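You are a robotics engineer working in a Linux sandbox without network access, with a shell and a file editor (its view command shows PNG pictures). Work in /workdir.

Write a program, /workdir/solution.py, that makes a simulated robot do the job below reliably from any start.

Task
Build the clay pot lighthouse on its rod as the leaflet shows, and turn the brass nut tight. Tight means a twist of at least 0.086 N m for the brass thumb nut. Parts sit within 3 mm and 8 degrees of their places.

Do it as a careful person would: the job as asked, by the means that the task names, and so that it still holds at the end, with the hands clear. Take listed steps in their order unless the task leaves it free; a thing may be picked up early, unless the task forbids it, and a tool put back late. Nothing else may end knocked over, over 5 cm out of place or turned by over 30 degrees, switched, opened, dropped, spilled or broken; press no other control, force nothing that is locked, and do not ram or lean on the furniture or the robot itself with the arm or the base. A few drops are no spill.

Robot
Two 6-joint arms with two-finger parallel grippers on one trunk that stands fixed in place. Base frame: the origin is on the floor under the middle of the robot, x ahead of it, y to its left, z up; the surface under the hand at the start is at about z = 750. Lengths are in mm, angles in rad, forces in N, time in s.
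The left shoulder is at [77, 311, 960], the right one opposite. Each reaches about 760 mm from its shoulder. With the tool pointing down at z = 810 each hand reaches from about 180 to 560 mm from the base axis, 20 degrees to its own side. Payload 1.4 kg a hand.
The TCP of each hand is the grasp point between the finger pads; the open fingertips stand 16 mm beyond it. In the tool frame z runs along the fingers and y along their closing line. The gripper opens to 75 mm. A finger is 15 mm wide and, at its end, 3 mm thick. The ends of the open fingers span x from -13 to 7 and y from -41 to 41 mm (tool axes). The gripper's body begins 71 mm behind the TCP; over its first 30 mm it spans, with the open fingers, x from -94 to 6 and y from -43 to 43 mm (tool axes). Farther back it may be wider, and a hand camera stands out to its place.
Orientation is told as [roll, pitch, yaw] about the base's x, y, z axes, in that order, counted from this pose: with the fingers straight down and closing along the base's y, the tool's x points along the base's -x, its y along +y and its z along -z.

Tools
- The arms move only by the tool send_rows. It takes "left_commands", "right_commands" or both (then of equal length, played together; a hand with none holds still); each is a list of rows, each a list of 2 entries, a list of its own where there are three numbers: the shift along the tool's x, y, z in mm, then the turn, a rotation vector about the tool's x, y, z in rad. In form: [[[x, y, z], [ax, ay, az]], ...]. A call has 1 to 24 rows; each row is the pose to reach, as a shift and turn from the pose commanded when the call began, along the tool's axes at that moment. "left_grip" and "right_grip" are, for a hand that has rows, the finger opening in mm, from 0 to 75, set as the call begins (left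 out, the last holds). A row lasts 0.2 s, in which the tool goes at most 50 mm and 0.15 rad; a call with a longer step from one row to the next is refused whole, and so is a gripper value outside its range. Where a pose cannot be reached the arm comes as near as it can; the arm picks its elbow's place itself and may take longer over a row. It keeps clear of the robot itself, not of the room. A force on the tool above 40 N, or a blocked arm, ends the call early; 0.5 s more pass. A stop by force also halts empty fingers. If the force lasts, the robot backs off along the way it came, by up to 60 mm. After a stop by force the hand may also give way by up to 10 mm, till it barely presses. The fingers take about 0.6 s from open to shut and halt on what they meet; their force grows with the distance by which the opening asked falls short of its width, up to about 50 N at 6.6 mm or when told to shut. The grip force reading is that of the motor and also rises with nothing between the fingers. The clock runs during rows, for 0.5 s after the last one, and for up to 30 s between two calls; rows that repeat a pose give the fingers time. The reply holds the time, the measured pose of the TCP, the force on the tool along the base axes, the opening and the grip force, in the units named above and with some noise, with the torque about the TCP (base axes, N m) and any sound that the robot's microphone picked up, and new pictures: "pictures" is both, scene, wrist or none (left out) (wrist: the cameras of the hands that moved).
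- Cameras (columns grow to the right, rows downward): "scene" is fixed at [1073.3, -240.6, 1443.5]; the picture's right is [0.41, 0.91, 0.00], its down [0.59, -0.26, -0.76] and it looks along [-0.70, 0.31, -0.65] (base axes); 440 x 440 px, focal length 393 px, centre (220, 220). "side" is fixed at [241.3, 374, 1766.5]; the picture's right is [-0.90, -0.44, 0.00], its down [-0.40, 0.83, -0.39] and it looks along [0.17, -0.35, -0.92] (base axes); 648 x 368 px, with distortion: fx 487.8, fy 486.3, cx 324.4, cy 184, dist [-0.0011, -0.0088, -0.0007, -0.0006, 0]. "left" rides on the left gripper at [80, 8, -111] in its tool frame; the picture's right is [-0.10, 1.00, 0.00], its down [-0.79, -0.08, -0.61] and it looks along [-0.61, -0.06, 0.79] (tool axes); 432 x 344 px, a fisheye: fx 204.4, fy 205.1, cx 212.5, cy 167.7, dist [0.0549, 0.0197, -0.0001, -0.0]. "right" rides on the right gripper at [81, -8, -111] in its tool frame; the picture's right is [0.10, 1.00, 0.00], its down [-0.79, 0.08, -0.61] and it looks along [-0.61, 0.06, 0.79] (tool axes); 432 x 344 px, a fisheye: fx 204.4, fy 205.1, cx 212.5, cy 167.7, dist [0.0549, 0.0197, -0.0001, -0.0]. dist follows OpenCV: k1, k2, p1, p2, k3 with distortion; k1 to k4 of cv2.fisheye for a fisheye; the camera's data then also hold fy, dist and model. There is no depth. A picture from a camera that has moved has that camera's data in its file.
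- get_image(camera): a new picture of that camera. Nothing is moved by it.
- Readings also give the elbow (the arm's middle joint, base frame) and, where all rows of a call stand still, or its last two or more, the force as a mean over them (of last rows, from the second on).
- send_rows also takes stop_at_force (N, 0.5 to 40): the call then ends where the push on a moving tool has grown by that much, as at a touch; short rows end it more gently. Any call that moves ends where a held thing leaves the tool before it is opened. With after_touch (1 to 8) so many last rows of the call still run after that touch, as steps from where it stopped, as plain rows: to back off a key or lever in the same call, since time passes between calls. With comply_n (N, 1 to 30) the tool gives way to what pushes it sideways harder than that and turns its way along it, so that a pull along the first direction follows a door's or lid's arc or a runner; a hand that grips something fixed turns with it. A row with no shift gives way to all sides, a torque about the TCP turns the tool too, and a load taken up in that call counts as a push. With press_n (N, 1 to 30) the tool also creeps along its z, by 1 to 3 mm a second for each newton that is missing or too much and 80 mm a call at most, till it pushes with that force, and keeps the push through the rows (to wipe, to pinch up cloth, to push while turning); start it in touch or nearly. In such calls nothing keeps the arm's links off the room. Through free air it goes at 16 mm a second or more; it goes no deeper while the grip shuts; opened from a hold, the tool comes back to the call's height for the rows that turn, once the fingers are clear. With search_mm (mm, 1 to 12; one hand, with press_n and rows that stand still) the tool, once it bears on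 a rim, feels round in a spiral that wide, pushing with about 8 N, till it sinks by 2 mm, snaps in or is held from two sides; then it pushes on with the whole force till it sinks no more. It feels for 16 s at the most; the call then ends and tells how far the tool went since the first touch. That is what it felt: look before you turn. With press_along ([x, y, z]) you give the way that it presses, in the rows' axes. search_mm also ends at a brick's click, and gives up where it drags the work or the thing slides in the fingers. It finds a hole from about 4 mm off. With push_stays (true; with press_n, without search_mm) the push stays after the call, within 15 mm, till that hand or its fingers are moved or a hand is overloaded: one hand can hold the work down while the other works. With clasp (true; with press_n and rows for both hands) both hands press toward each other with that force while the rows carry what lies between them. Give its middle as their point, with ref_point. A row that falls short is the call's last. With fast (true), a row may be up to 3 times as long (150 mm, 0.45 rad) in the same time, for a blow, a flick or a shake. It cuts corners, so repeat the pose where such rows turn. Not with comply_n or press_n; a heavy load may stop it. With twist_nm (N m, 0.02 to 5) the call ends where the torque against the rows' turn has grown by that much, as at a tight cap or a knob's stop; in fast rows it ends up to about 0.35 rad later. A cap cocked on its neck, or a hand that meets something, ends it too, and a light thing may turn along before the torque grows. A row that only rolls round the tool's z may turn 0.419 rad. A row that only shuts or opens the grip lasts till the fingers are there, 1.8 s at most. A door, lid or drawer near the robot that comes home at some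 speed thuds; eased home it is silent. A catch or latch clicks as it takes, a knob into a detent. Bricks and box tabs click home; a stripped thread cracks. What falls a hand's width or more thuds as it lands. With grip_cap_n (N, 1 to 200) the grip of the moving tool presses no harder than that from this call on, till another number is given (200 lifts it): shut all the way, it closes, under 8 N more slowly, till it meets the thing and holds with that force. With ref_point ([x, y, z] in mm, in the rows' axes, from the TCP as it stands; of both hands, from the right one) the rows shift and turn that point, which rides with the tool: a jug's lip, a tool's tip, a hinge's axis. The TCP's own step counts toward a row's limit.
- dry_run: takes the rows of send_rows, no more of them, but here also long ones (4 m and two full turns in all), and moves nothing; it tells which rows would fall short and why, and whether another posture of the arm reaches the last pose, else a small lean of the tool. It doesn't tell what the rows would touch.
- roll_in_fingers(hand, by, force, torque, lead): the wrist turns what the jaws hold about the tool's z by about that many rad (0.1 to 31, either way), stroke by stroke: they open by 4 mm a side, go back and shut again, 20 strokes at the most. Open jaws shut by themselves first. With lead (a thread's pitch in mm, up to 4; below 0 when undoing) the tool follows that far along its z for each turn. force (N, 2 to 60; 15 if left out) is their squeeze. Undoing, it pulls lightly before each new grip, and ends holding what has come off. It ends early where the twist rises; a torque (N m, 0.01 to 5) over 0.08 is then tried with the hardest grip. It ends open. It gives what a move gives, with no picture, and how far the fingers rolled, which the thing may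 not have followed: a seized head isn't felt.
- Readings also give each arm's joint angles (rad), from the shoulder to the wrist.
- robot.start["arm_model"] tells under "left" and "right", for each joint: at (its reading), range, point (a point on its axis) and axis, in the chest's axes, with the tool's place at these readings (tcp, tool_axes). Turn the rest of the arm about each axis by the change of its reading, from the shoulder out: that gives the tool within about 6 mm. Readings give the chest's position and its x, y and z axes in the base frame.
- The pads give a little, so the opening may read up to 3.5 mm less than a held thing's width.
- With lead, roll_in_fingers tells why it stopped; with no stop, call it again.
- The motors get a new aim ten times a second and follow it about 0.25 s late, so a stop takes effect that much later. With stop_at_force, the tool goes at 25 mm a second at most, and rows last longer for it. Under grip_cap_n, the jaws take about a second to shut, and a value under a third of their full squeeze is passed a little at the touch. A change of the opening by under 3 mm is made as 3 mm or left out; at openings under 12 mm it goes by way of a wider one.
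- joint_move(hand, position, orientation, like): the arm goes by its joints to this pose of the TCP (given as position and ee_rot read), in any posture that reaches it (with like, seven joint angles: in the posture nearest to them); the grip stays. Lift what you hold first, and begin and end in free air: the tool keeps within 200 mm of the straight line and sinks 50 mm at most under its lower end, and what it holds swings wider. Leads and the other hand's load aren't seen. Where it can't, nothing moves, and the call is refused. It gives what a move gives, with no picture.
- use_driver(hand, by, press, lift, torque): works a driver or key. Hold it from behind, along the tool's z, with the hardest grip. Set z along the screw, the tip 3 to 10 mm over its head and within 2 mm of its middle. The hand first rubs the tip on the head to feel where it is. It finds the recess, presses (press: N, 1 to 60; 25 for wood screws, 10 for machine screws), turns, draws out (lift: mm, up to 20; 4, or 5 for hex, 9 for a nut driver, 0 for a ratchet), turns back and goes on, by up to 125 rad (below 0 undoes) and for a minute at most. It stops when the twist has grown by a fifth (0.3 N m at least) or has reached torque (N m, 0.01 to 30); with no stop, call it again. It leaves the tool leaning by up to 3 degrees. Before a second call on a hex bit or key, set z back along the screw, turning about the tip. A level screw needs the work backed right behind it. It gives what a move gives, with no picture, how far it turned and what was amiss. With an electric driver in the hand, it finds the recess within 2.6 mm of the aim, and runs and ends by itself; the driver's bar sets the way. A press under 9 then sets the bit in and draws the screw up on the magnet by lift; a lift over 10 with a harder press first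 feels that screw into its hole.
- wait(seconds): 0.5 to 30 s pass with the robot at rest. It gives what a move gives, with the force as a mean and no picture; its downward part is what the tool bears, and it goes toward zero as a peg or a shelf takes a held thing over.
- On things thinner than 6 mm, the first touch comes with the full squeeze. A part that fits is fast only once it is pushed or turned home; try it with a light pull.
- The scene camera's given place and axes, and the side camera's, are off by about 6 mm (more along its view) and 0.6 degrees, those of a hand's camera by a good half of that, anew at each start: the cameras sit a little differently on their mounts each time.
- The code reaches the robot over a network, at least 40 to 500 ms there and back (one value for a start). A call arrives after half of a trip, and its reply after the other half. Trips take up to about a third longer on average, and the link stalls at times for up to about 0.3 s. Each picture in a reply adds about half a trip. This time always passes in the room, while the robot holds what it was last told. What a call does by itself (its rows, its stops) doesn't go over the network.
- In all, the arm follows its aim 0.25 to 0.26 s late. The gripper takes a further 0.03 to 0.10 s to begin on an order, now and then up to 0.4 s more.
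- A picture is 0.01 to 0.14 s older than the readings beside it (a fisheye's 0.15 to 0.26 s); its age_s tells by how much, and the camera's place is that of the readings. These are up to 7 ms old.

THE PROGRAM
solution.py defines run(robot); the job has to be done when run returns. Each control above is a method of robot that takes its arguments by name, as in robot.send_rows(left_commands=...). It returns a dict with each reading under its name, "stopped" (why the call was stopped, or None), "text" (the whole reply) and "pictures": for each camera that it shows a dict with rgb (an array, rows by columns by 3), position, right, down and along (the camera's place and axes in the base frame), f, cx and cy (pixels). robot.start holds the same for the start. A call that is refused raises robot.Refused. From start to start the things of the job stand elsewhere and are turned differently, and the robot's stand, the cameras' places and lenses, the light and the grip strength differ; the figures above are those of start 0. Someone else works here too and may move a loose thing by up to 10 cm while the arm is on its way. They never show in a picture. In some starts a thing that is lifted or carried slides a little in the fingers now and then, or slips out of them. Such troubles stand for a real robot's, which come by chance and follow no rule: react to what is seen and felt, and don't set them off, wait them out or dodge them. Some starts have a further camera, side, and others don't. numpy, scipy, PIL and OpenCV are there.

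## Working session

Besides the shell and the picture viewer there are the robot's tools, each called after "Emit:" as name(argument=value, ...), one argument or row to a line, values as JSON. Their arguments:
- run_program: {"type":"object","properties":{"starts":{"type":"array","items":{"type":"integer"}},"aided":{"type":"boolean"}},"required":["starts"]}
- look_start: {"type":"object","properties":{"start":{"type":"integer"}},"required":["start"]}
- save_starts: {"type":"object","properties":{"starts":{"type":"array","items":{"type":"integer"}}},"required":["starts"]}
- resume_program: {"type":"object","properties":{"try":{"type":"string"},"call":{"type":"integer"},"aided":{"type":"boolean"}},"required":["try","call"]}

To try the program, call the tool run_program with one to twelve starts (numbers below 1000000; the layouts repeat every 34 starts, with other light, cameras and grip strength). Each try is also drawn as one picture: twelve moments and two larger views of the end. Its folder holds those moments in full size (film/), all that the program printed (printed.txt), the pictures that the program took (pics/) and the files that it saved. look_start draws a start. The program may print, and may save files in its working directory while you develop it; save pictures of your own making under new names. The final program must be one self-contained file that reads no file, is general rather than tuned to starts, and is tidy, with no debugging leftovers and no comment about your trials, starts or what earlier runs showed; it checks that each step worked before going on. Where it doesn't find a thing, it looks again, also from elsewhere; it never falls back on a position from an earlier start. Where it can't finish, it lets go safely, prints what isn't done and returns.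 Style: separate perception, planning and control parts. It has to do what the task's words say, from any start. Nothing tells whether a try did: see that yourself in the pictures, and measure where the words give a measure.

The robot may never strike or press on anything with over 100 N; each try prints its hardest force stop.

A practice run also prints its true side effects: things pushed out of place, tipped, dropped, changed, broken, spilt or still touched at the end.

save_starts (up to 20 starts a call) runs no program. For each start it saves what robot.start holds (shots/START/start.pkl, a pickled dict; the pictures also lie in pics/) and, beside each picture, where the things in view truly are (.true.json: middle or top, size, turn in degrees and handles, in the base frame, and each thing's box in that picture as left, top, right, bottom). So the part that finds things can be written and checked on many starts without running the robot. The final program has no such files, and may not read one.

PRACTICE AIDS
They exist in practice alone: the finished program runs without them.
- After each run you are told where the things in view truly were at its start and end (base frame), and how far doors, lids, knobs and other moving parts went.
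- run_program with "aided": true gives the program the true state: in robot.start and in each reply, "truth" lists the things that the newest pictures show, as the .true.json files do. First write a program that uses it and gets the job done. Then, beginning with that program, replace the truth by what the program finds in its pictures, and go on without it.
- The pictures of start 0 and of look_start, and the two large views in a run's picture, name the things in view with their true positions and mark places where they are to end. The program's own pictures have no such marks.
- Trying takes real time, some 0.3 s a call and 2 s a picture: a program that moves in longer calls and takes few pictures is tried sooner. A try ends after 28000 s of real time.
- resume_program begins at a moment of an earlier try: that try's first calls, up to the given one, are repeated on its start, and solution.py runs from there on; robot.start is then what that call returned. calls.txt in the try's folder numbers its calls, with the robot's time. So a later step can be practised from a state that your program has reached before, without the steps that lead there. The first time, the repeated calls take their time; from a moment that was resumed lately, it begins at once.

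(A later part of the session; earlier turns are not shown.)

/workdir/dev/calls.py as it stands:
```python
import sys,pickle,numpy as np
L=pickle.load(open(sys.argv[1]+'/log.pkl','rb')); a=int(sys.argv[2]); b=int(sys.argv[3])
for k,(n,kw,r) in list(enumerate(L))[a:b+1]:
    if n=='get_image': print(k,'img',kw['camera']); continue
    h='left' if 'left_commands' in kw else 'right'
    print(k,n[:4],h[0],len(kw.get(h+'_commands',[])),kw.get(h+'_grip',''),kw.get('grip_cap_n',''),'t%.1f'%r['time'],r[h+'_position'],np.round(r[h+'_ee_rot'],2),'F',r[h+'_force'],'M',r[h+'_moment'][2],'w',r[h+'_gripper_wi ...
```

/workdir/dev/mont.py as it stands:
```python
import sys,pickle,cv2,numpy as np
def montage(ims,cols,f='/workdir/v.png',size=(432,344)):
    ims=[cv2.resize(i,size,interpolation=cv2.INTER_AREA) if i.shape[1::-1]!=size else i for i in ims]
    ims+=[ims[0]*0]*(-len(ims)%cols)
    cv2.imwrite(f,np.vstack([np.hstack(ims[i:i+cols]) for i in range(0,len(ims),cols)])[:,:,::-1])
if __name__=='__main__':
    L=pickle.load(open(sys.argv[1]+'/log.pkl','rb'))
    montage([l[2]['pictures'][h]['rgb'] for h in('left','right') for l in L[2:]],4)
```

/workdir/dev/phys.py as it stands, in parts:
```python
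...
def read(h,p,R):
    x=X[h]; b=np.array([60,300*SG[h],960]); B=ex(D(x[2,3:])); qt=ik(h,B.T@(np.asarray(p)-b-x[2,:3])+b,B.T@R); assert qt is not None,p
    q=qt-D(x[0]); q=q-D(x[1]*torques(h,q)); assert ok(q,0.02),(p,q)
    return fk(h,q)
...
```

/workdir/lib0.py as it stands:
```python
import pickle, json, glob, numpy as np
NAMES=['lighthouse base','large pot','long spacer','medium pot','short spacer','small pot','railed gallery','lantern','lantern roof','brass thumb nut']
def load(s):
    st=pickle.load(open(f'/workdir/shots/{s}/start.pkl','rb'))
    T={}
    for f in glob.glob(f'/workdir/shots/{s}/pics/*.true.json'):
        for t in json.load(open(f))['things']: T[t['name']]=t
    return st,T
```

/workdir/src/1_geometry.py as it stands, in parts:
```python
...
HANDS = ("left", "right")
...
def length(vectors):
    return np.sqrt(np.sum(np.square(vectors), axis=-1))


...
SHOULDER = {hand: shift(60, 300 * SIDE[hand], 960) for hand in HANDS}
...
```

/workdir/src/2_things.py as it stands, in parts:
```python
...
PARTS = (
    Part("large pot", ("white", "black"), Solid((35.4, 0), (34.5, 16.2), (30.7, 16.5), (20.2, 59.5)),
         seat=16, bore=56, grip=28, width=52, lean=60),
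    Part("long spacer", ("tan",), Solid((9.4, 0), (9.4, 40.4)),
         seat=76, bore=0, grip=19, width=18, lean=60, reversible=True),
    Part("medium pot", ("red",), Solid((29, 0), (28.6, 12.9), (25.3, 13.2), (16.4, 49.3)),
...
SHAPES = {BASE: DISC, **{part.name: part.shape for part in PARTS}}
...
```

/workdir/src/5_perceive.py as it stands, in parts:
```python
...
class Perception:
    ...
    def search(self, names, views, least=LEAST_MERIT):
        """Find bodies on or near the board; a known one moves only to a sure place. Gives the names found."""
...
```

```bash
cd /workdir && sed -n 301,700p src/8_build.py
```

```text
        for hand, part in [(hand, part) for hand in HANDS for part in world.parts_on(hand)]:
            arms.grip(hand, 0)
            width = world.opening[hand]
            if width < EMPTY:
                at_rod, below = self._is_at_rod(part), np.r_[world.pose(hand)[:2, 3], BOARD_TOP]
                self.eyes.lose(part.name)
                world.loosen(BASE, spread((4, 4, 0), 0))
                arms.grip(hand, FULL_OPENING)
                arms.line(hand, (backed_off if at_rod else hover_over)(world.pose(hand)), pace=22)
                self.scout.find(part.name, near=below)
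                continue
            self._lift(hand, part, BOARD_TOP + LIFT - world.middle(part)[2] + part.shape.extent)
            pose = world.pose(part.name)
            aside = self.planner.put_aside(Grasp(part, hand, pose, inverse(pose) @ world.pose(hand), width, open_width(width), 0))
            if aside is None:
                raise Trouble(f"there is no place to leave the {part.name}")
            self.set_down(aside)


class Stacker:
    """Puts held parts on the rod."""

    def __init__(self, picker):
        self.picker, self.scout, self.world, self.pilot = picker, picker.scout, picker.world, picker.pilot
        self.arms, self.planner = picker.arms, picker.planner

    def bore_error(self, part, height):
        """The shift that brings the part's hole onto the rod's axis, with its foot at this height."""
        bore = place(self.world.pose(part.name), np.array([0, 0, part.bore]))[0]
        return np.r_[self.world.pose(BASE)[:2, 3], BOARD_TOP + height + part.bore] - bore

    def move_to(self, hand, part, height, pace):
        """Raise or lower the held part till its foot is at this height."""
        self.arms.line(hand, shift(z=self.bore_error(part, height)[2]) @ self.world.pose(hand), pace=pace)

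    def bring_over_rod(self, hand, part):
        """Carry the part over the rod and see both from two sides; gives the hand's heading there."""
        world, planner = self.world, self.planner
        for _ in range(5):
            hold = planner.hold_of(hand, part)
            spin, short, cost = planner.mount_spin(hand, part, hold)
            if not np.isfinite(cost):
                raise Trouble(f"the {part.name} cannot go on the rod as it is held")
            busy = planner.mount_poses(part, spin, hold, short)
            self.pilot.make_room(hand, busy)
            self.pilot.travel(hand, busy[:1])
            self.pilot.post_observer(hand, busy)
            world.loosen(BASE, spread((1, 1, 0), 0))
            seen = self.picker.see_held(hand, part, (hand, OTHER[hand]))
            LOG("over rod", self.bore_error(part, rod_heights(part)[0]).round(1), "hold", to_vector(planner.hold_of(hand, part) @ inverse(hold)).round(2), [sorted(n[:5] for n in names) for names in seen])
            if self.scout.check_base(seen):
                poses = planner.mount_poses(part, spin, planner.hold_of(hand, part), short)
                in_reach = joint_room(world.solve(hand, poses[1:])).min() > 0.02
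                if in_reach and travel(difference(poses[0], world.pose(hand))) < 60:
                    return spin
        raise Trouble(f"the {part.name} does not come to stand over the rod")

    def align(self, hand, part, spin, offset=np.zeros(3)):
        """Hold the part's hole just over the rod's tip."""
        entry = rod_heights(part)[1]

        def error():
            return self.bore_error(part, entry) + offset

        tool = self.planner.on_rod(entry + 1, spin, self.planner.hold_of(hand, part))
        self.arms.line(hand, shift(*offset) @ tool, pace=14)
        for _ in range(4):
            self.arms.settle(hand, error, 0.6, 2.0)
            seen = self.picker.see_held(hand, part, (hand, OTHER[hand]))
            LOG("align", error().round(1), "sd", np.sqrt(np.diag(self.world.doubt(part.name, BASE)))[:3].round(2), [[n in names for n in (part.name, BASE)] for names in seen], "tilt", np.degrees(self.world.pose(part.name)[:2, 2]).round(1))
            if not self.scout.check_base(seen):
                raise Trouble("the base has moved")
            if length(error()[:2]) < 1.6:
                break
        self.arms.settle(hand, error, 0.5, 2.5)

    def thread(self, hand, part, spin):
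        """Lower the part till the rod is through its hole."""
        entry = rod_heights(part)[1]
        for back, aside in ((0.3, 0), (0, 0), (2, 0), (-2, 0), (0, 2), (0, -2)):
            self.align(hand, part, spin, turn(Z, spin)[:3, :3] @ (-back, aside, 0))
            self.move_to(hand, part, entry - 17, pace=5)
            self.picker.check_hold(hand, part)
            self.world.loosen(BASE, spread((1.5, 1.5, 0), 0))
            LOG("past", self.bore_error(part, entry - 5)[2].round(1), self.arms.reply[hand + "_force"])
            if self.bore_error(part, entry - 5)[2] > 3:
                # The part may have given way in the fingers, so the pictures have to agree.
                self.picker.see_held(hand, part, (hand, OTHER[hand]))
                miss = self.bore_error(part, entry - 5)
                LOG("seen past", miss.round(1))
                if miss[2] > 4 and length(miss[:2]) < 4.5:
                    return
            self.move_to(hand, part, entry + 3, pace=8)
            self.world.loosen(BASE, spread((5, 5, 0), 0))
            self.scout.look(*self.scout.fixed_cameras, first=[BASE])
        raise Trouble(f"the rod does not find the hole of the {part.name}")

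    def let_go(self, hand, part, height):
        """Open the fingers; the part is to come to rest on the rod with its foot at this height."""
        world = self.world
        shove = length(self.bore_error(part, height)[:2])      # the rod may have gone aside with the part
        self.arms.grip(hand, open_width(part.width))
        if world.opening[hand] < open_width(part.width) - 5:       # the fingers have caught in something
            self.arms.grip(hand, part.width + 6)
            self.arms.line(hand, shift(z=12) @ world.pose(hand), pace=6)
            self.arms.grip(hand, open_width(part.width))
        world.put(part.name, world.pose(BASE) @ shift(z=height), spread((1.2, 1.2, 3), (2, 2, 0)), BASE)
        world.loosen(BASE, max(shove / 2, 4) * spread((1, 1, 0), 0))

    def lower(self, hand, part, spin):
        """Slide the threaded part down as far as the hand clears the rod, and leave it there."""
        world, arms = self.world, self.arms
        height, tool = self.planner.lowest_on_rod(hand, part, spin)
        start, way = world.pose(hand), difference(tool, world.pose(hand))
        stages = int(np.ceil(max(-way[2], 0) / 30))
        with suppress(Trouble):      # wherever the part sticks or the hand is stopped, the rod guides it home
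            for stage in range(stages):
                aim = nudged(start, way * (stage + 1) / stages)
                arms.line(hand, aim, pace=12)
                if length(difference(aim, world.pose(hand))[:3]) > 12:
                    break
            LOG("lowered", self.bore_error(part, part.seat).round(1), "short", height - part.seat, arms.reply[hand + "_force"])
            if self.bore_error(part, height)[2] > -12:
                arms.settle(hand, lambda: UP * np.minimum(self.bore_error(part, height - 0.5), 0), 1, 1.5)
        self.let_go(hand, part, part.seat)
        arms.line(hand, backed_off(world.pose(hand)), pace=22)

    def check_seat(self, hand, part, height):
        """See that the part is on the rod with its foot no higher than this."""
        world = self.world
        for wider in (0, 0, 25):
            world.loosen(part.name, spread((0, 0, wider), 0))
            seen = self.scout.look(hand, OTHER[hand], first=[BASE, part.name])[1]
            if self.scout.check_base(seen) and any(part.name in names for names in seen):
                pose = inverse(world.pose(BASE)) @ world.pose(part.name)
                LOG("seat", (pose[:3, 3] - (0, 0, part.seat)).round(1), np.degrees(pose[:2, 2]).round(1), [[n in names for n in (part.name, BASE)] for names in seen], "base", world.pose(BASE)[:2, 3].round(1))
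                foot = world.pose(part.name)[2, 3] - BOARD_TOP
                if foot < part.seat - 8:       # this is a look-alike farther down
                    break
                if foot < height + 7:
                    return
                self.scout.eyes.tumbled.add(part.name)
                world.put(part.name, world.pose(part.name), spread(2, 3))
                raise Trouble(f"the {part.name} has not slid down to its place")
        self.scout.eyes.lose(part.name)
        raise Trouble(f"the {part.name} is not to be seen on the rod")

    def mount(self, hand, part):
        spin = self.bring_over_rod(hand, part)
        self.thread(hand, part, spin)
        self.lower(hand, part, spin)
        self.check_seat(hand, part, part.seat)


PITCH, NUT_RESTS = 1.0, ROD_TOP - 2      # the thread's lead, and the height at which the nut meets it
TIGHT_TWIST = 0.086                      # N m
TWIST_PER_LAG = 0.17 / DEG               # N m for each rad by which the soft wrist trails its aim
HOLD_DOWN = 14.0                         # N on the nut, so that the tower does not spin along


class NutTurner:
    """Starts the nut on the rod and turns it down, stroke by stroke, till it is tight."""

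    def __init__(self, stacker):
        self.stacker, self.scout, self.world, self.pilot = stacker, stacker.scout, stacker.world, stacker.pilot
        self.arms, self.planner = stacker.arms, stacker.planner
        self.turned = 0.0

    def orbit(self, height, spins, hold=NUT_HOLD):
        return list(self.planner.on_rod(height, np.asarray(spins), hold))

    @staticmethod
    def spins(first, last, step=6.5 * DEG):
        return np.linspace(first, last, int(abs(last - first) / step) + 2)[1:]

    @property
    def height(self):
        return self.world.pose(NUT.name)[2, 3] - BOARD_TOP

    def _set_on(self, hand, spin):
        """Lower the held nut till the pictures show it on the rod's tip."""
        stacker = self.stacker
        for _ in range(3):
            stacker.align(hand, NUT, spin)
            stacker.move_to(hand, NUT, NUT_RESTS - 3, pace=3)
            LOG("nut felt", stacker.bore_error(NUT, NUT_RESTS).round(1))
            stacker.picker.see_held(hand, NUT, (hand, OTHER[hand]))
            miss = stacker.bore_error(NUT, NUT_RESTS)
            LOG("nut seen", miss.round(1))
            if length(miss[:2]) < 3 and miss[2] > -3.5:
                return
            stacker.move_to(hand, NUT, rod_heights(NUT)[1] + 3, pace=8)
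        raise Trouble("the nut does not come onto the rod's tip")

    def mount(self, hand):
        """Set the held nut on the rod and give it a first turn before letting go."""
        world, stacker = self.world, self.stacker
        spin = stacker.bring_over_rod(hand, NUT)
        self._set_on(hand, spin)
        hold, spins = self.planner.hold_of(hand, NUT), self.spins(spin, spin - 100 * DEG)
        joints = world.solve(hand, np.array(self.orbit(NUT_RESTS, spins, hold)))
        fit = (joint_room(joints) > 0.12) & (self.pilot.space(hand, ignore=SHAPES).clearance(np.nan_to_num(joints)) > 15)
        spins = np.r_[spin, spins[np.cumprod(fit) > 0]]
        LOG("nut down", stacker.bore_error(NUT, NUT_RESTS).round(1), "first turn", np.degrees(spin - spins[-1]).round())
        self.arms.press_through(hand, self.orbit(NUT_RESTS - 2.3, np.r_[spins, spins[-1]], hold), [3] * len(spins) + [0])
        self.turned = 0.0
        stacker.let_go(hand, NUT, NUT_RESTS)
        self.arms.line(hand, shift(z=14) @ world.pose(hand), pace=10)
        stacker.check_seat(hand, NUT, NUT_RESTS)

    def _take_station(self):
        """Bring a hand over the nut; gives it with the two ends of its stroke."""
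        for _ in range(3):
            hand, left, right = self.planner.nut_station()
            LOG("sweep", hand, np.degrees([left, right]).round())
            if left - right < 25 * DEG:
                raise Trouble("no hand can turn the nut")
            busy = np.array(self.orbit(NUT_RESTS, np.linspace(left, right, 7)[[3, 0, 1, 2, 4, 5, 6]]))
            self.pilot.post_observer(hand, busy)
            self.pilot.travel(hand, self.orbit(NUT_RESTS + 30, [left]), opening=open_width(NUT.width))
            if self.scout.check_base(self.scout.look(OTHER[hand], hand, first=[BASE, NUT.name])[1]):
                return hand, left, right
        raise Trouble("the tower is not to be seen")

    def _swing_back(self, hand, at, left, *then):
        poses = self.orbit(self.height + 9, [at]) + self.orbit(self.height + 13, self.spins(at, left))
        self.arms.line(hand, *poses, *then, pace=9, opening=NUT.width + 20, wait=True)

    def _regrip(self, hand, at, left, squeeze):
        """Swing the open hand back over the nut, come down round it by sight and close."""
        world, arms = self.world, self.arms

        def error():
            return (self.orbit(self.height, [left])[0] - world.pose(hand))[:3, 3]

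        self._swing_back(hand, at, left, *self.orbit(self.height + 1, [left]))
        world.loosen(BASE, spread((3, 3, 0), 0))
        world.loosen(NUT.name, spread((0.2, 0.2, 0.3), (0.5, 0.5, 0)))
        seen = self.scout.look(OTHER[hand], hand, first=[BASE, NUT.name])[1]
        LOG("regrip", error().round(1), "nut", (inverse(world.pose(BASE)) @ world.pose(NUT.name))[:3, 3].round(1), [[n in names for n in (NUT.name, BASE)] for names in seen], "base", world.pose(BASE)[:2, 3].round(1))
        if not any(names & {BASE, NUT.name} for names in seen):
            raise Trouble("the nut is not to be seen between the fingers")
        arms.settle(hand, error, 1.2, 2.0)
        arms.grip(hand, 0, squeeze)
        if abs(world.opening[hand] - NUT.width) > 4.5:
            raise Trouble("the fingers did not close on the nut")

    def _run_down(self, hand, left, right):
        """Spin the nut down its free thread, drawing the tower back where it wanders; gives the hand's last turn."""
        world, at = self.world, left
        home = world.pose(BASE)[:2, 3]
        while self.turned < 2 * np.pi * (NUT_RESTS - NUT.seat) / PITCH:
            self._regrip(hand, at, left, GENTLE_SQUEEZE)
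            descent = PITCH * (left - right) / (2 * np.pi)
            drift = np.r_[np.clip(0.5 * (home - world.pose(BASE)[:2, 3]), -3, 3), -descent]
            tools = self.orbit(self.height - 0.3, self.spins(left, right))
            self.arms.line(hand, *(shift(*drift * (k + 1) / len(tools)) @ tool for k, tool in enumerate(tools)))
            world.anchor[NUT.name] = shift(z=-descent) @ world.anchor[NUT.name]
            self.turned, at = self.turned + left - right, right
        return at

    def _twists(self, hand, left, right, height, push):
        """Turn in four steps while pressing down; yields the twist of each as the motors and the wrist's lag tell it."""
        arms = self.arms
        height -= 0.2 * push        # the hand truly stands lower than it reads under this push
        arms.press_through(hand, self.orbit(height, [left] * 5), np.linspace(0, push, 6)[1:])
        stops = np.linspace(left, right, 5)
        for first, last in zip(stops, stops[1:]):
            spins = self.spins(first, last, 5 * DEG)
            arms.press_through(hand, self.orbit(height, spins), [push] * len(spins))
            lag = difference(self.world.pose(hand), self.orbit(height, [last])[0])[5]
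            yield last, np.array([arms.reply[hand + "_moment"][2], TWIST_PER_LAG * lag])

    def _pull_tight(self, hand, at, left, right):
        """Turn on till the twist stays well over what is asked, as its readings are rough."""
        self._swing_back(hand, at, left)
        idle = [twist for _, twist in self._twists(hand, left, right, self.height + 13, 0)]
        LOG("free", np.array(idle).T.round(2).tolist())
        at, proofs = right, 0
        for _ in range(36):
            self._regrip(hand, at, left, FULL_SQUEEZE)
            before, height, firmest = 0.0, self.height, 0.0
            for (at, twist), offset in zip(self._twists(hand, left, right, height, HOLD_DOWN), idle):
                now = min(twist - offset)
                LOG("twist", (twist - offset).round(2), self.arms.reply[hand + "_force"][2])
                before, firmest = now, max(firmest, min(before, now))
                if firmest > 2.3 * TIGHT_TWIST:
                    proofs += 1
                    break
            self.arms.press_through(hand, self.orbit(height - 0.2 * HOLD_DOWN, [at] * 3), np.linspace(HOLD_DOWN, 0, 4)[1:])
            proofs += firmest > 1.4 * TIGHT_TWIST
            if proofs >= 2:
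                return
        raise Trouble("the nut does not come tight")

    def _lift_off(self, hand):
        self.arms.line(hand, shift(z=30) @ self.world.pose(hand), pace=12, opening=open_width(NUT.width), wait=True)

    def tighten(self):
        """Run the nut down its thread, then turn it tight while pressing the tower on the board."""
        hand, left, right = self._take_station()
        middle, half = (left + right) / 2, min((left - right) / 2, 45 * DEG)
        try:
            self._pull_tight(hand, self._run_down(hand, left, right), middle + half, middle - half)
        except Trouble:
            self._lift_off(hand)
            if self.scout.check_base(self.scout.look(hand, OTHER[hand], first=[BASE])[1]):
                self.stacker.check_seat(hand, NUT, NUT_RESTS)
            raise
        self._lift_off(hand)


class Builder:
    """Carries the job out step by step and tries a failed step again."""

    TRIES = 22

    def __init__(self, robot):
        eyes = Perception(robot.start)
        self.world = eyes.world
        self.pilot = Pilot(Arms(robot, self.world), Planner(self.world))
        self.scout = Scout(robot, eyes, self.pilot)
        self.picker = Picker(self.scout)
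        self.stacker = Stacker(self.picker)
        self.turner = NutTurner(self.stacker)

    def step(self):
        """Do the next thing that is due; True once the nut is tight."""
        self.picker.empty_hands()
        part = self.world.due()
        if part is None:
            self.turner.tighten()
            return True
        if part.name not in self.world.shape:
            self.scout.find(part.name)
        elif grasp := self.picker.pick(part):
            if grasp.set_down is not None:
                self.picker.set_down(grasp)
            elif part is NUT:
                self.turner.mount(grasp.hand)
            else:
                self.stacker.mount(grasp.hand, part)
        return False

    def build(self):
        self.scout.survey()
        tries, reason = Counter(), "the part does not come within reach"
        while tries[self.world.due()] < self.TRIES:
            tries[self.world.due()] += 1
            try:
                if self.step():
                    return
            except (Trouble, ValueError) as trouble:
                reason = trouble
                tries[self.world.due()] += 6 * isinstance(trouble, Missing)
                LOG("TROUBLE", trouble)
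        raise Trouble(reason)

    def stand_clear(self):
        """Leave whatever is held in a safe place and draw both arms back."""
        if "board" not in self.world.shape:
            return
        with suppress(Trouble):
            self.picker.empty_hands()
        for hand in HANDS:
            with suppress(Trouble):
                self.pilot.rest(hand, floor=None if BASE in self.world.shape else HIGH_FLOOR)


def run(robot):
    builder = Builder(robot)
    try:
        builder.build()
        print("The lighthouse is built and its nut is tight.")
    except Trouble as trouble:
        missing = [part.name for part in PARTS if part not in builder.world.parts_on(BASE)]
        print(f"Not done: {trouble}. Not on the rod: {', '.join(missing) or 'nothing'}. The nut is not tight.")
    builder.stand_clear()
```

```bash
cd /workdir && cat dev/lib.py && cat dev/t_plan.py && python3 - <<'E'
import pickle,glob,re,collections
for d in sorted(glob.glob('runs/03[678]_*')):
    log=pickle.load(open(d+'/log.pkl','rb'))
    c=[]
    for i,(n,k,r) in enumerate(log[1:],1):
        for l in r.get('text','').split('\n'):
            if re.search('sound|heard|thud|crack|click',l): c.append((i,l[:80]))
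    print(d,c[:8])
E
```

```text
import sys,glob,pickle,time,os; os.environ['OMP_NUM_THREADS']='1'; os.environ['OPENBLAS_NUM_THREADS']='1'
sys.path.insert(0,'/workdir'); sys.path.insert(0,'/workdir/dev')
src=''.join(open(f).read() for f in sorted(glob.glob('/workdir/src/*.py'))); open('/tmp/sol_%d.py'%os.getpid(),'w').write(src)
exec(compile(src,'/tmp/sol_%d.py'%os.getpid(),'exec'))
from lib0 import load
from mont import montage
np.set_printoptions(precision=2,suppress=True,linewidth=200)
def draw(per,v,names=None,z=1):
    im=cv2.resize(v.picture['rgb'],None,fx=z,fy=z,interpolation=cv2.INTER_CUBIC); w=per.world
    for n,sh in w.shape.items():
        if 'fingers' in n or names and n not in names: continue
        p=w.pose(n); o=v.outline(sh,p,per.blockers(n))
        if len(o[0]):
            for u in v.project(place(p,o[0])):
                u=((u+.5)*z).astype(int); im[u[1],u[0]]=(255,0,255)
    return im
def survey_log(d):
    L=pickle.load(open(d+'/log.pkl','rb')); st=L[0][2]; per=Perception(st); w=per.world; T={}
    for l in L:
        for t in l[2].get('truth',[]): T[t['name']]=t
    V=[per.view(c,p) for c,p in st['pictures'].items()]; V.sort(key=lambda v:v.hand is not None)
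    per.find_board([v for v in V if not v.hand])
    ff=[per.fit_fingers(h,[l[2]['pictures'][h] for l in L if h in l[2].get('pictures',{})]) for h in HANDS]
    for l in L[1:]:
        if 'left_position' in l[2]:
            for h in HANDS: w.set_reading(h,read_pose(l[2],h))
        V+=[per.view(c,p) for c,p in l[2].get('pictures',{}).items()]
    return per,V,T,ff
def truth_pose(t,sh): return shift(*t['centre'][:2],t['foot_top_z'][0])
def report(w,T,names=None):
    t=T['green project board']; b=w.pose('board'); Bt=shift(*t['centre'][:2],759)@turn(Z,(t['yaw']+90)*DEG); out=[]
    if 'lighthouse base' in T and BASE in w.shape: pass
    for n in names or COLOURS:
        t=T.get('lighthouse base' if n==BASE else n)
        if n not in w.shape: out.append(n+' MISSING'); continue
        if not t: continue
        p=Bt@inverse(b)@w.pose(n); e=place(p,w.shape[n].middle)[0]-t['centre']; tl=np.degrees(np.arccos(np.clip(p[2,2],-1,1)))
        if length(e)>3 or abs(tl-t['tilt'])>3 or t['tilt']: out.append(f"{n} e{e.round()} tilt {tl:.0f}/{t['tilt']}")
    return out
def load_log(d):
    L=pickle.load(open(d+'/log.pkl','rb'))
    for _,_,r in L:
        for p in r.get('pictures',{}).values():
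            if p['rgb'].ndim<3: p['rgb']=cv2.imdecode(p['rgb'],cv2.IMREAD_COLOR)
    return L
def snaps(d,keep=lambda call,seen,s:True):
    """yield (call, seen, perception, view) as the run had them"""
    L=load_log(d); per=Perception(L[0][2]); w=per.world; last={}
    for call,seen,s in pickle.load(open(d+'/snaps.pkl','rb')):
        if call: last[call]=(seen,s)
    for call,(seen,s) in sorted(last.items()):
        if not keep(call,seen,s): continue
        w.slots,w.state,w.anchor,w.parent,w.reading,w.opening=[s[k] for k in('slots','state','anchor','parent','reading','opening')]
        w.cov=np.zeros((len(w.state),)*2); per.board_colours={k:v for k,v in s['tones'].items() if 'camera' in k}
        w.shape={n:(STAND if n==BASE else BOARD if n=='board' else SHAPES.get(n,OPEN_FINGERS)) for n in s['names']}
        (cam,pic),=L[call][2]['pictures'].items()
        yield call,seen,per,per.view(cam,pic)
def crops(per,views,name,c=None,R=None,n=8,px=160):
    w=per.world; c=place(w.pose(name),SHAPES[name].middle)[0] if c is None else np.array(c,float); ims=[]; R=R or 2.2*SHAPES[name].extent
    for v in sorted(views,key=lambda v:v.pixel_size(SHAPES[name],shift(*c))):
        per.revisit(v)
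        if not v.shows(c[None])[0]: continue
        u=v.project(c[None])[0]; k=px/2/(R/v.pixel_size(SHAPES[name],shift(*c)))
        im=cv2.warpAffine(v.picture['rgb'],np.float32([[k,0,px/2-k*u[0]],[0,k,px/2-k*u[1]]]),(px,px),flags=cv2.INTER_CUBIC)
        if name in w.shape:
            p=w.pose(name); sh=w.shape[name]; pts=sh.outline(place(inverse(p),v.pose[:3,3])[0],R/25)[0]
            for q in ((v.project(place(p,pts))-u)*k+px/2).astype(int):
                if 0<=min(q) and max(q)<px: im[q[1],q[0]]=(255,0,255)
        ims.append(im)
    return np.hstack((ims+[np.zeros((px,px,3),np.uint8)]*n)[:n])
exec(open('/workdir/dev/lib.py').read())
def true_world(s):
    st,T=load(s); per=Perception(st); w=per.world
    t=T.get('green project board')
    if t: w.put('board',shift(*t['centre'][:2],759)@turn(Z,(t['yaw']+90)*DEG),np.zeros(6),shape=BOARD)
    else:
        V=[per.view(c,p) for c,p in st['pictures'].items() if c not in HANDS]; per.find_board(V); [per.fit_board(v) for v in V]
    w.put(BASE,truth_pose(T['lighthouse base'],0),RESTING_SPREAD,shape=STAND)
    for p in PARTS:
        t=T[p.name]; c=np.array(t['centre']); lean=t['tilt']*DEG
        out=per.ground(c)[2]
        if t['tilt']==90 and abs(t['size'][0]-t['size'][1])>=0 and s in (2,19,30): out=np.array([-out[1],out[0],0])
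        pose=pose_along(out*np.sin(lean)+[0,0,np.cos(lean)],c)@shift(*-p.shape.middle)
        if not lean: pose=truth_pose(t,0)
        w.put(p.name,pose,RESTING_SPREAD,shape=p.shape)
    return per
if __name__=='__main__':
  for s in map(int,sys.argv[1:]):
    per=true_world(s); w=per.world; pl=Planner(w); t0=time.time(); line=''
    for p in PARTS:
        for k in range(3):
            g=pl.fetch(p)
            if g is None: line+=' NONE(%s)'%p.name[:9]; break
            line+=' %s%d:%.0f'%(g.hand[0],np.degrees(np.arccos(-g.hold[2,2])).round(),g.cost)
            if g.set_down is None: break
            line+='>'; w.put(p.name,g.set_down,RESTING_SPREAD)
        if g is not None and g.set_down is None:
            sp,sh,_=pl.mount_spin(g.hand,p,g.hold); B=pl.mount_poses(p,sp,g.hold,sh); O=pl.observe_from(OTHER[g.hand],B)
            if not len(O): line+='!obs'
            elif abs(unit(O[0][:2,2])@unit(B[0,:2,1]))<.75: line+='~'
        w.put(p.name,w.pose(BASE)@shift(z=p.seat),RESTING_SPREAD,BASE)
    hold=shift(-3.5,0,14)@attitude(0,42*DEG)
    print(s,line,'nut',[round(-np.degrees(np.diff(pl._nut_sweep(h))[0])) for h in HANDS],'%.0fs'%(time.time()-t0),flush=True)
runs/036_start118 []
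runs/036_start119 [(349, 'heard: thud')]
runs/036_start122 []
runs/036_start124 []
runs/036_start125 []
runs/036_start126 []
runs/036_start130 []
runs/036_start131 []
runs/037_start119 []
runs/037_start125 []
runs/037_start128 []
runs/037_start132 []
runs/037_start133 []
runs/037_start135 []
runs/037_start136 []
runs/037_start143 [(334, 'heard: thud')]
runs/038_start138 []
runs/038_start142 []
runs/038_start149 []
runs/038_start153 []
runs/038_start158 []
runs/038_start163 []
```

Emit:
look_start(
  start=32,
)

```text
time: 0.0
left_position: [278.3, 439.9, 980.7]
left_ee_rot: [0.003, 0.007, 0.0]
left_force: [-0.3, 0.6, -1.1]
left_moment: [0.0, -0.02, -0.01]
left_gripper_width: 75.0
left_finger_force: 0.0
left_joint angles: [-0.487, 0.099, 0.0, 1.721, 1.326, 1.576, -0.487]
left_elbow: [101.0, 322.0, 1223.0]
right_position: [331.2, -216.1, 981.7]
right_ee_rot: [0.0, -0.002, -0.002]
right_force: [-0.6, 0.3, 0.7]
right_moment: [-0.03, -0.01, -0.01]
right_gripper_width: 75.0
right_finger_force: 0.1
right_joint angles: [0.26, 0.204, 0.0, 1.592, 1.344, 1.571, 0.262]
right_elbow: [131.2, -281.0, 1218.0]
chest position: [0.0, -0.1, 960.1]
chest axes: [[1.0, -0.0004, 0.0], [0.0004, 1.0, 0.0], [0.0, 0.0, 1.0]]
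pictures: runs/039_start32/pics/000_scene.png, runs/039_start32/pics/000_right.png, runs/039_start32/pics/000_left.png, runs/039_start32/pics/000_side.png
```

View /workdir/runs/039_start32/pics/000_scene.png

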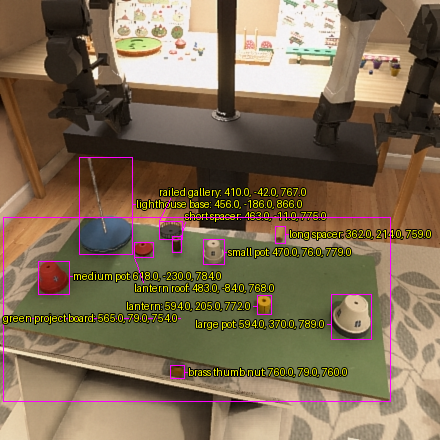

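```bash
cd /workdir && python3 - <<'E'
exec(open('dev/t_plan.py').read().split("if __name__")[0])
st,T=load(32)
for n,t in T.items():
    if n in SHAPES or 'base' in n or 'board' in n or 'leaflet' in n: print(n,t['centre'],t['tilt'],t['yaw'],t['size'], [round(length(np.array(t['centre'][:2])-SHOULDER[h][:2,3])) for h in HANDS])
print()
for s in range(34):
    st,T=load(s)
    d=[(round(min(length(np.array(T[p.name]['centre'][:2])-SHOULDER[h][:2,3]) for h in HANDS)),p.name[:6]) for p in PARTS if p.name in T]
    print(s,sorted(d)[-2:])
E
```

```text
lighthouse base [456.0, -186.0, 866.0] 0 -1.0 [120.0, 120.0, 213.0] [627, 412]
large pot [594.0, 370.0, 789.0] 0 -75.0 [71.0, 71.0, 60.0] [539, 857]
long spacer [362.0, 214.0, 759.0] 90 -90.0 [19.0, 19.0, 41.0] [314, 596]
medium pot [618.0, -230.0, 784.0] 0 -32.0 [59.0, 59.0, 50.0] [770, 562]
short spacer [463.0, -11.0, 775.0] 0 -155.0 [19.0, 19.0, 32.0] [509, 496]
small pot [470.0, 76.0, 779.0] 0 12.0 [47.0, 47.0, 40.0] [467, 556]
railed gallery [410.0, -42.0, 767.0] 0 92.0 [52.0, 52.0, 16.0] [489, 435]
lantern [594.0, 205.0, 772.0] 0 -166.0 [26.0, 26.0, 26.0] [542, 735]
lantern roof [483.0, -84.0, 768.0] 0 88.0 [42.0, 42.0, 18.0] [571, 475]
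brass thumb nut [760.0, 79.0, 760.0] 143 42.0 [23.0, 23.0, 18.0] [734, 796]
green project board [565.0, 79.0, 754.0] 0 -90.0 [700.0, 340.0, 9.0] [551, 631]

0 [(533, 'large '), (601, 'long s')]
1 [(391, 'medium'), (412, 'large ')]
2 [(501, 'medium'), (553, 'lanter')]
3 [(531, 'large '), (582, 'lanter')]
4 [(595, 'large '), (673, 'lanter')]
5 [(506, 'short '), (524, 'lanter')]
6 [(663, 'lanter'), (678, 'long s')]
7 [(565, 'medium'), (648, 'short ')]
8 [(356, 'small '), (462, 'lanter')]
9 [(514, 'medium'), (575, 'lanter')]
10 [(458, 'large '), (468, 'medium')]
11 [(345, 'small '), (359, 'long s')]
12 [(491, 'lanter'), (515, 'lanter')]
13 [(564, 'long s'), (572, 'railed')]
14 [(549, 'lanter'), (559, 'short ')]
15 [(511, 'large '), (522, 'small ')]
16 [(483, 'long s'), (514, 'short ')]
17 [(586, 'short '), (619, 'railed')]
18 [(599, 'short '), (620, 'brass ')]
19 [(550, 'short '), (551, 'long s')]
20 [(480, 'medium'), (578, 'brass ')]
21 [(490, 'long s'), (497, 'lanter')]
22 [(549, 'small '), (622, 'brass ')]
23 [(468, 'short '), (527, 'brass ')]
24 [(369, 'short '), (443, 'large ')]
25 [(453, 'small '), (530, 'short ')]
26 [(483, 'large '), (541, 'lanter')]
27 [(624, 'medium'), (666, 'long s')]
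28 [(651, 'medium'), (664, 'lanter')]
29 [(434, 'medium'), (478, 'lanter')]
30 [(464, 'lanter'), (544, 'lanter')]
31 [(538, 'railed'), (620, 'lanter')]
32 [(562, 'medium'), (734, 'brass ')]
33 [(429, 'medium'), (531, 'short ')]
```

```bash
cd /workdir && grep -n -B7 -A4 "TROUBLE" runs/038_start138/trace.txt | cut -c1-200; echo; grep -n -B7 -A4 "TROUBLE" runs/038_start158/trace.txt | cut -c1-200; echo;  grep -n -B7 -A6 "TROUBLE" runs/038_start149/trace.txt | cut -c1-200; cat dev/show.py dev/zoom.py
```

```text
115-318/470 seen past [-0.3 -0.1 10.7]
116-319/472 lowered [-0.3  1.1 -3.2] short 1.5 [1.8, -1.1, -0.2]
117-324/476 seat [-0.8  0.1  1. ] [-0.2  0.4] [[True, True], [True, True]] base [393.7  -4.7]
118-324/476 grasp brass thumb nut left lean 44 cost 2.1 open 50 relay False at [ 219. -257.  779.] z [-0.4 -0.6 -0.7]
119-328/486 confirm brass thumb nut merit 0.95 near 0.93 axis [-0.  0.  1.] was [0.01 0.   1.  ] off [-0.7 -0.4 -1.3]
120-330/490 at grasp [-1.  -1.4 -6.6] False
121-332/495 width 0.0 error [0.2 0.2 2.6]
122:333/497 TROUBLE the fingers did not close on the brass thumb nut as they should
123-341/510 offers [('brass thu', [np.float64(0.19), np.float64(0.14), np.float64(0.99), np.float64(0.02), np.float64(0.04), np.float64(0.39), np.float64(0.21), np.float64(0.33)])]
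124-341/510 found {'brass thumb nut': [[-0.0, -0.0, 1.0], [245.4, -309.5, 759.1]]}
125-341/510 grasp brass thumb nut left lean 40 cost 0.7 open 50 relay False at [ 245. -310.  778.] z [ 0.2 -0.6 -0.8]
126-345/521 confirm brass thumb nut merit 1.01 near 1.01 axis [-0. -0.  1.] was [-0. -0.  1.] off [-0.  -0.5 -0.3]

75-209/297 seen past [ 1.1  0.  12.4]
76-211/301 lowered [ 0.1  0.6 -0.7] short 1.5 [-0.1, 0.3, 1.2]
77-215/304 seat [-0.2 -0.9  0.2] [ 0.4 -0.3] [[True, True], [True, True]] base [442.7 183. ]
78-215/304 grasp railed gallery left lean 36 cost 0.0 open 75 relay False at [365. -13. 780.] z [ 0.4 -0.4 -0.8]
79-219/314 confirm railed gallery merit 1.14 near 1.03 axis [0. 0. 1.] was [-0. -0.  1.] off [ 0.1 -0.3 -1.6]
80-221/317 at grasp [ 1.3  0.2 -5.1] False
81-225/326 width 0.0 error [0.  0.  0.5]
82:226/328 TROUBLE the fingers did not close on the railed gallery as they should
83-233/342 offers [('railed ga', [np.float64(0.12), np.float64(1.09)])]
84-233/342 found {'railed gallery': [[-0.0, 0.0, 1.0], [385.6, 59.8, 759.1]]}
85-233/342 grasp railed gallery left lean 36 cost 0.2 open 75 relay False at [386.  60. 778.] z [ 0.5 -0.2 -0.8]
86-236/347 confirm railed gallery merit 1.11 near 1.06 axis [-0.  0.  1.] was [-0.  0.  1.] off [ 0.3  0.1 -0.7]

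16-62/98 rod -0.9
17-62/98 seen past [-0.5 -0.6 13. ]
18-67/105 lowered [-0.9  0.3 -0.7] short 1.5 [1.7, 1.4, 0.6]
19-71/107 seat [-0.7 -0.3  0.3] [-0.5 -0.1] [[True, True], [True, True]] base [382.3 118.9]
20-71/107 grasp long spacer left lean 80 cost 23.8 open 35 relay False at [602. 150. 780.] z [ 0.3 -0.3 -0.9]
21-74/112 confirm long spacer merit 1.06 near 1.19 axis [ 0.91 -0.03  0.42] was [ 0.89 -0.    0.45] off [ 0.1 -0.3 -0.5]
22-76/115 at grasp [ -8.7  -0.3 -20.7] True
23:77/117 TROUBLE the long spacer is not between the fingers
24-85/130 offers [('long spac', [np.float64(0.2), np.float64(1.04)])]
25-85/130 found {'long spacer': [[0.9, -0.0, 0.3], [583.0, 147.0, 758.7]]}
26-85/130 grasp long spacer right lean 112 cost 41.5 open 35 relay True at [595. 142. 772.] z [ 0.6  0.5 -0.6]
27-88/137 confirm long spacer merit 0.99 near 0.90 axis [0.95 0.   0.33] was [ 0.95 -0.01  0.31] off [ 0.6 -0.2 -0.8]
28-90/139 at grasp [ 0.2  1.  -5.9] True
29-97/147 width 18.1 error [ 0.3 -1.2  1.4]
exec(open('/workdir/dev/lib.py').read())
d=sys.argv[1]; calls=list(map(int,sys.argv[2:])); ims=[]
for call,seen,per,v in snaps(d,lambda c,s,_:c in calls):
    im=draw(per,v,z=2); cv2.putText(im,str(call),(10,30),0,1,(255,255,0),2); ims.append(im)
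montage(ims,min(3,len(ims)),size=(648,516))
"""zoom.py rundir R name call...: crops of radius R mm round a body (or 'tip')"""
exec(open('/workdir/dev/lib.py').read())
d,R,name=sys.argv[1],float(sys.argv[2]),sys.argv[3]; calls=list(map(int,sys.argv[4:])); ims=[]; px=300
for call,seen,per,v in snaps(d,lambda c,s,_:c in calls):
    w=per.world; c=place(w.pose(BASE),ROD_TOP*UP)[0] if name=='tip' else place(w.pose(name),SHAPES[name].middle)[0]
    u=v.project(c[None])[0]; k=px/2/(R*v.picture['f']/length(c-v.pose[:3,3]))
    im=cv2.warpAffine(v.picture['rgb'],np.float32([[k,0,px/2-k*u[0]],[0,k,px/2-k*u[1]]]),(px,px),flags=cv2.INTER_CUBIC)
    for n,sh in w.shape.items():
        if n in COLOURS:
            p=w.pose(n); o=v.outline(sh,p,per.blockers(n))[0]
            if len(o):
                for q in ((v.project(place(p,o))-u)*k+px/2).astype(int): cv2.circle(im,tuple(map(int,q)),1,(255,0,255) if n!=BASE else (0,255,255),-1)
    cv2.putText(im,str(call),(5,20),0,.7,(255,255,0),2); ims.append(im)
n=min(len(ims),5); ims+=[ims[0]*0]*(-len(ims)%n); cv2.imwrite('/workdir/v.png',np.vstack([np.hstack(ims[i:i+n]) for i in range(0,len(ims),n)])[...,::-1])
```

```bash
cd /workdir && python3 dev/show.py runs/038_start138 328 330 && cp v.png v1.png && python3 dev/show.py runs/038_start158 219 221 && cp v.png v2.png && python3 dev/show.py runs/038_start149 74 76 && python3 -c "
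import cv2,numpy as np
cv2.imwrite('v.png',np.vstack([cv2.imread(f) for f in ('v1.png','v2.png','v.png')]))"
```

```text
(no output)
```

View /workdir/v.png

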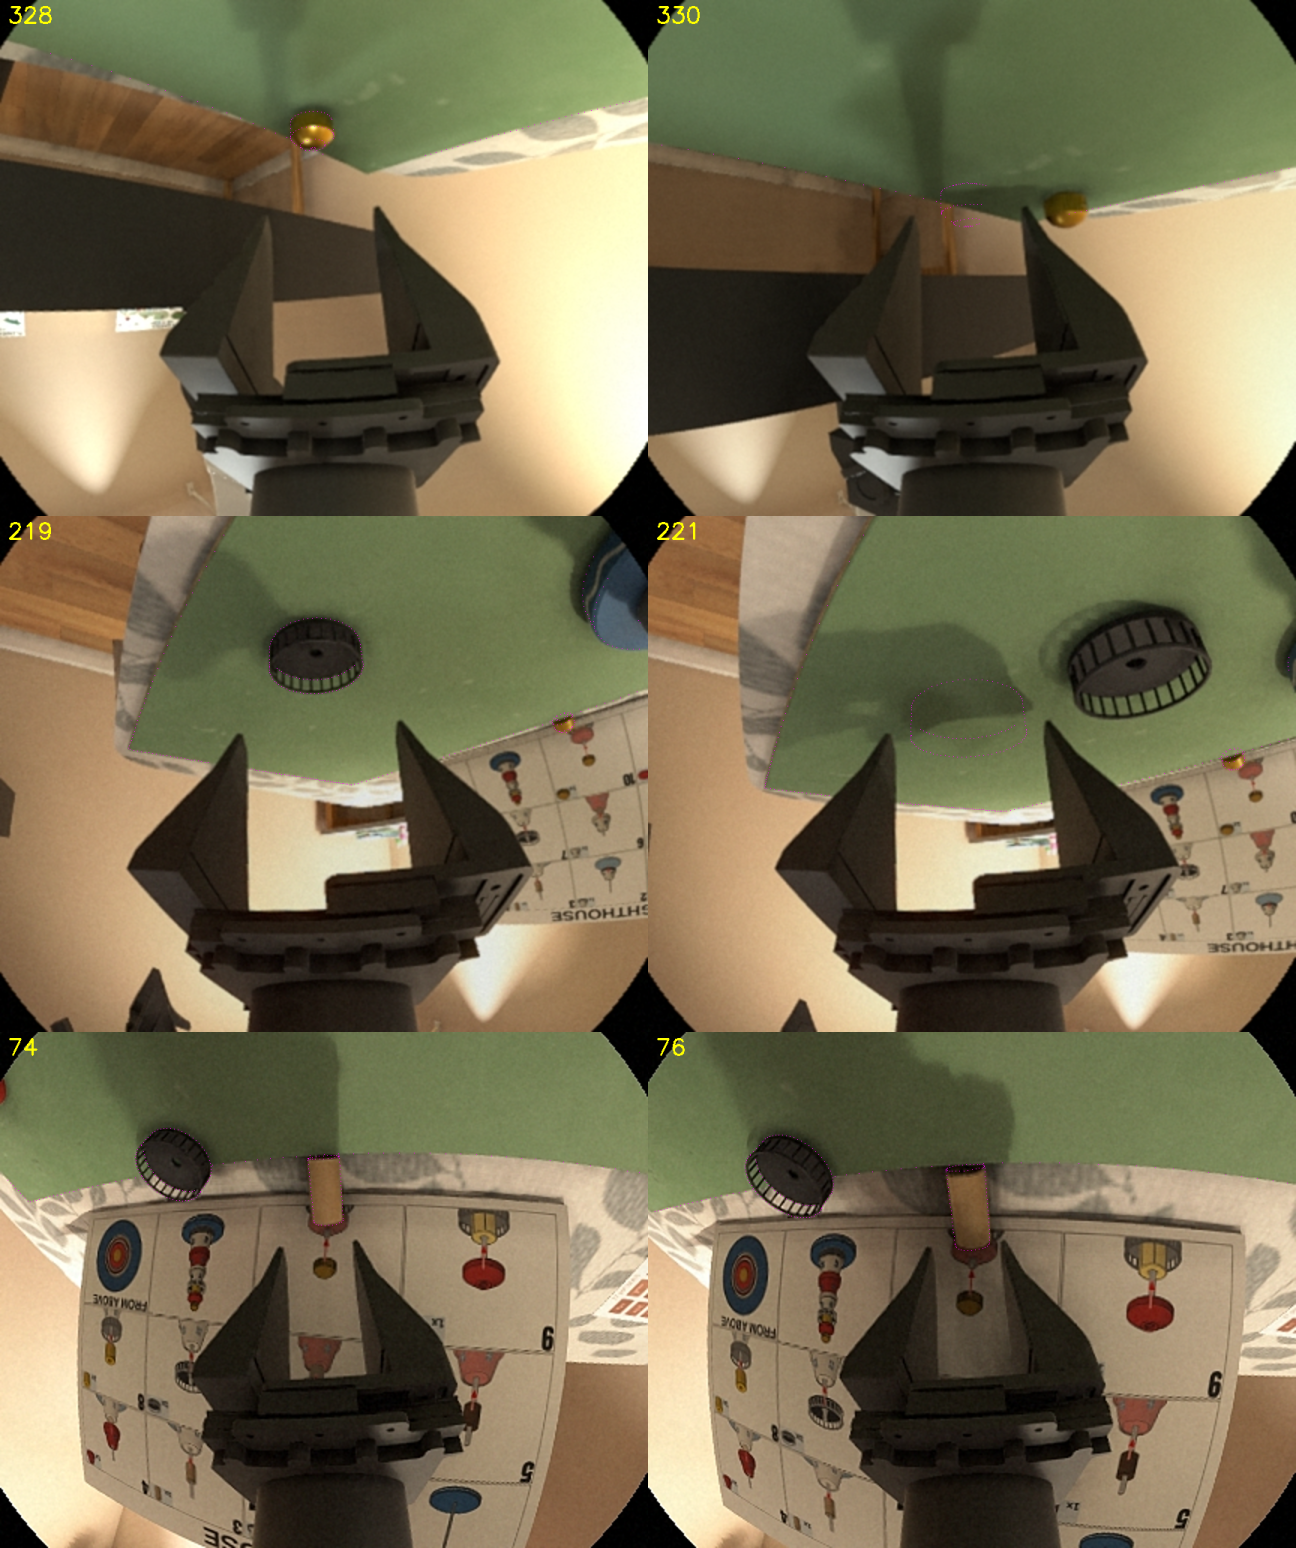

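```bash
cd /workdir && python3 dev/calls.py runs/038_start149 72 78; python3 - <<'E'
import pickle
L=pickle.load(open('runs/038_start149/log.pkl','rb'))
print(L[75][1]); print(L[75][2]['text'][:1500])
E
```

```text
72 send l 16 35  t112.3 [601.7, 157.4, 836.5] [-0.26 -0.35 -0.07] F [-3.2, 0.9, -0.2] M 0.0 w 34.8 0.0  
73 img scene
74 img left
75 send l 5   t114.9 [616.4, 151.1, 803.2] [-0.26 -0.38 -0.07] F [-5.3, 1.1, 3.0] M 0.18 w 34.8 0.1  
76 img left
77 send l 5 35  t116.9 [610.2, 156.1, 862.5] [-0.26 -0.38 -0.07] F [-3.6, 0.8, -0.3] M 0.03 w 34.8 0.0  
78 send l 5 75.0  t118.6 [589.4, 152.5, 883.3] [ 0.01 -0.49 -0.56] F [2.3, -0.8, 0.4] M 0.03 w 74.9 0.1  
{'left_commands': [[[-1.2551731856361812, 0.8497958368143728, 11.722145315867124], [0.0022476152694117534, -0.013296686514156816, 0.006273442981960784]], [[1.1101627028954226, 2.1969614787625247, 22.969934179634947], [0.002552797207637219, -0.010821000652365628, 0.0071606740082541375]], [[3.521345492422256, 3.5399692286324154, 34.20826508157006], [0.0028733249928810187, -0.008339316634707999, 0.008055292489339241]], [[5.41079064759856, 4.605930814531959, 43.208188136428475], [0.0031470625953012536, -0.006346234325148515, 0.008778042439673228]], [[6.421770284530453, 5.142760165996698, 47.69327431624936], [0.003282213774417041, -0.005351110361479937, 0.009139442199848608]]]}
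time: 114.9
left_position: [616.4, 151.1, 803.2]
left_ee_rot: [-0.256, -0.377, -0.07]
left_force: [-5.3, 1.1, 3.0]
left_moment: [0.08, -0.39, 0.18]
left_gripper_width: 34.8
left_finger_force: 0.1
left_joint angles: [0.192, 1.244, 0.0, 0.595, 0.897, 1.361, 0.117]
left_elbow: [324.9, 248.0, 1044.9]
right_position: [220.7, 83.8, 1014.6]
right_ee_rot: [0.168, -0.864, 0.064]
right_force: [0.3, -0.1, 0.3]
right_moment: [0.03, -0.03, 0.01]
right_gripper_width: 75.0
right_finger_force: 0.1
right_joint angles: [1.384, 0.185, 0.0, 1.625, 0.833, 2.325, 1.04]
right_elbow: [73.0, -233.0, 1218.9]
left joints allow a turn about the tool's z of: [2.094, -1.92]
chest position: [-0.1, 0.3, 959.9]
chest axes: [[1.0, 0.0, 0.0001], [0.0, 1.0, 0.0], [-0.0001, 0.0, 1.0]]
```

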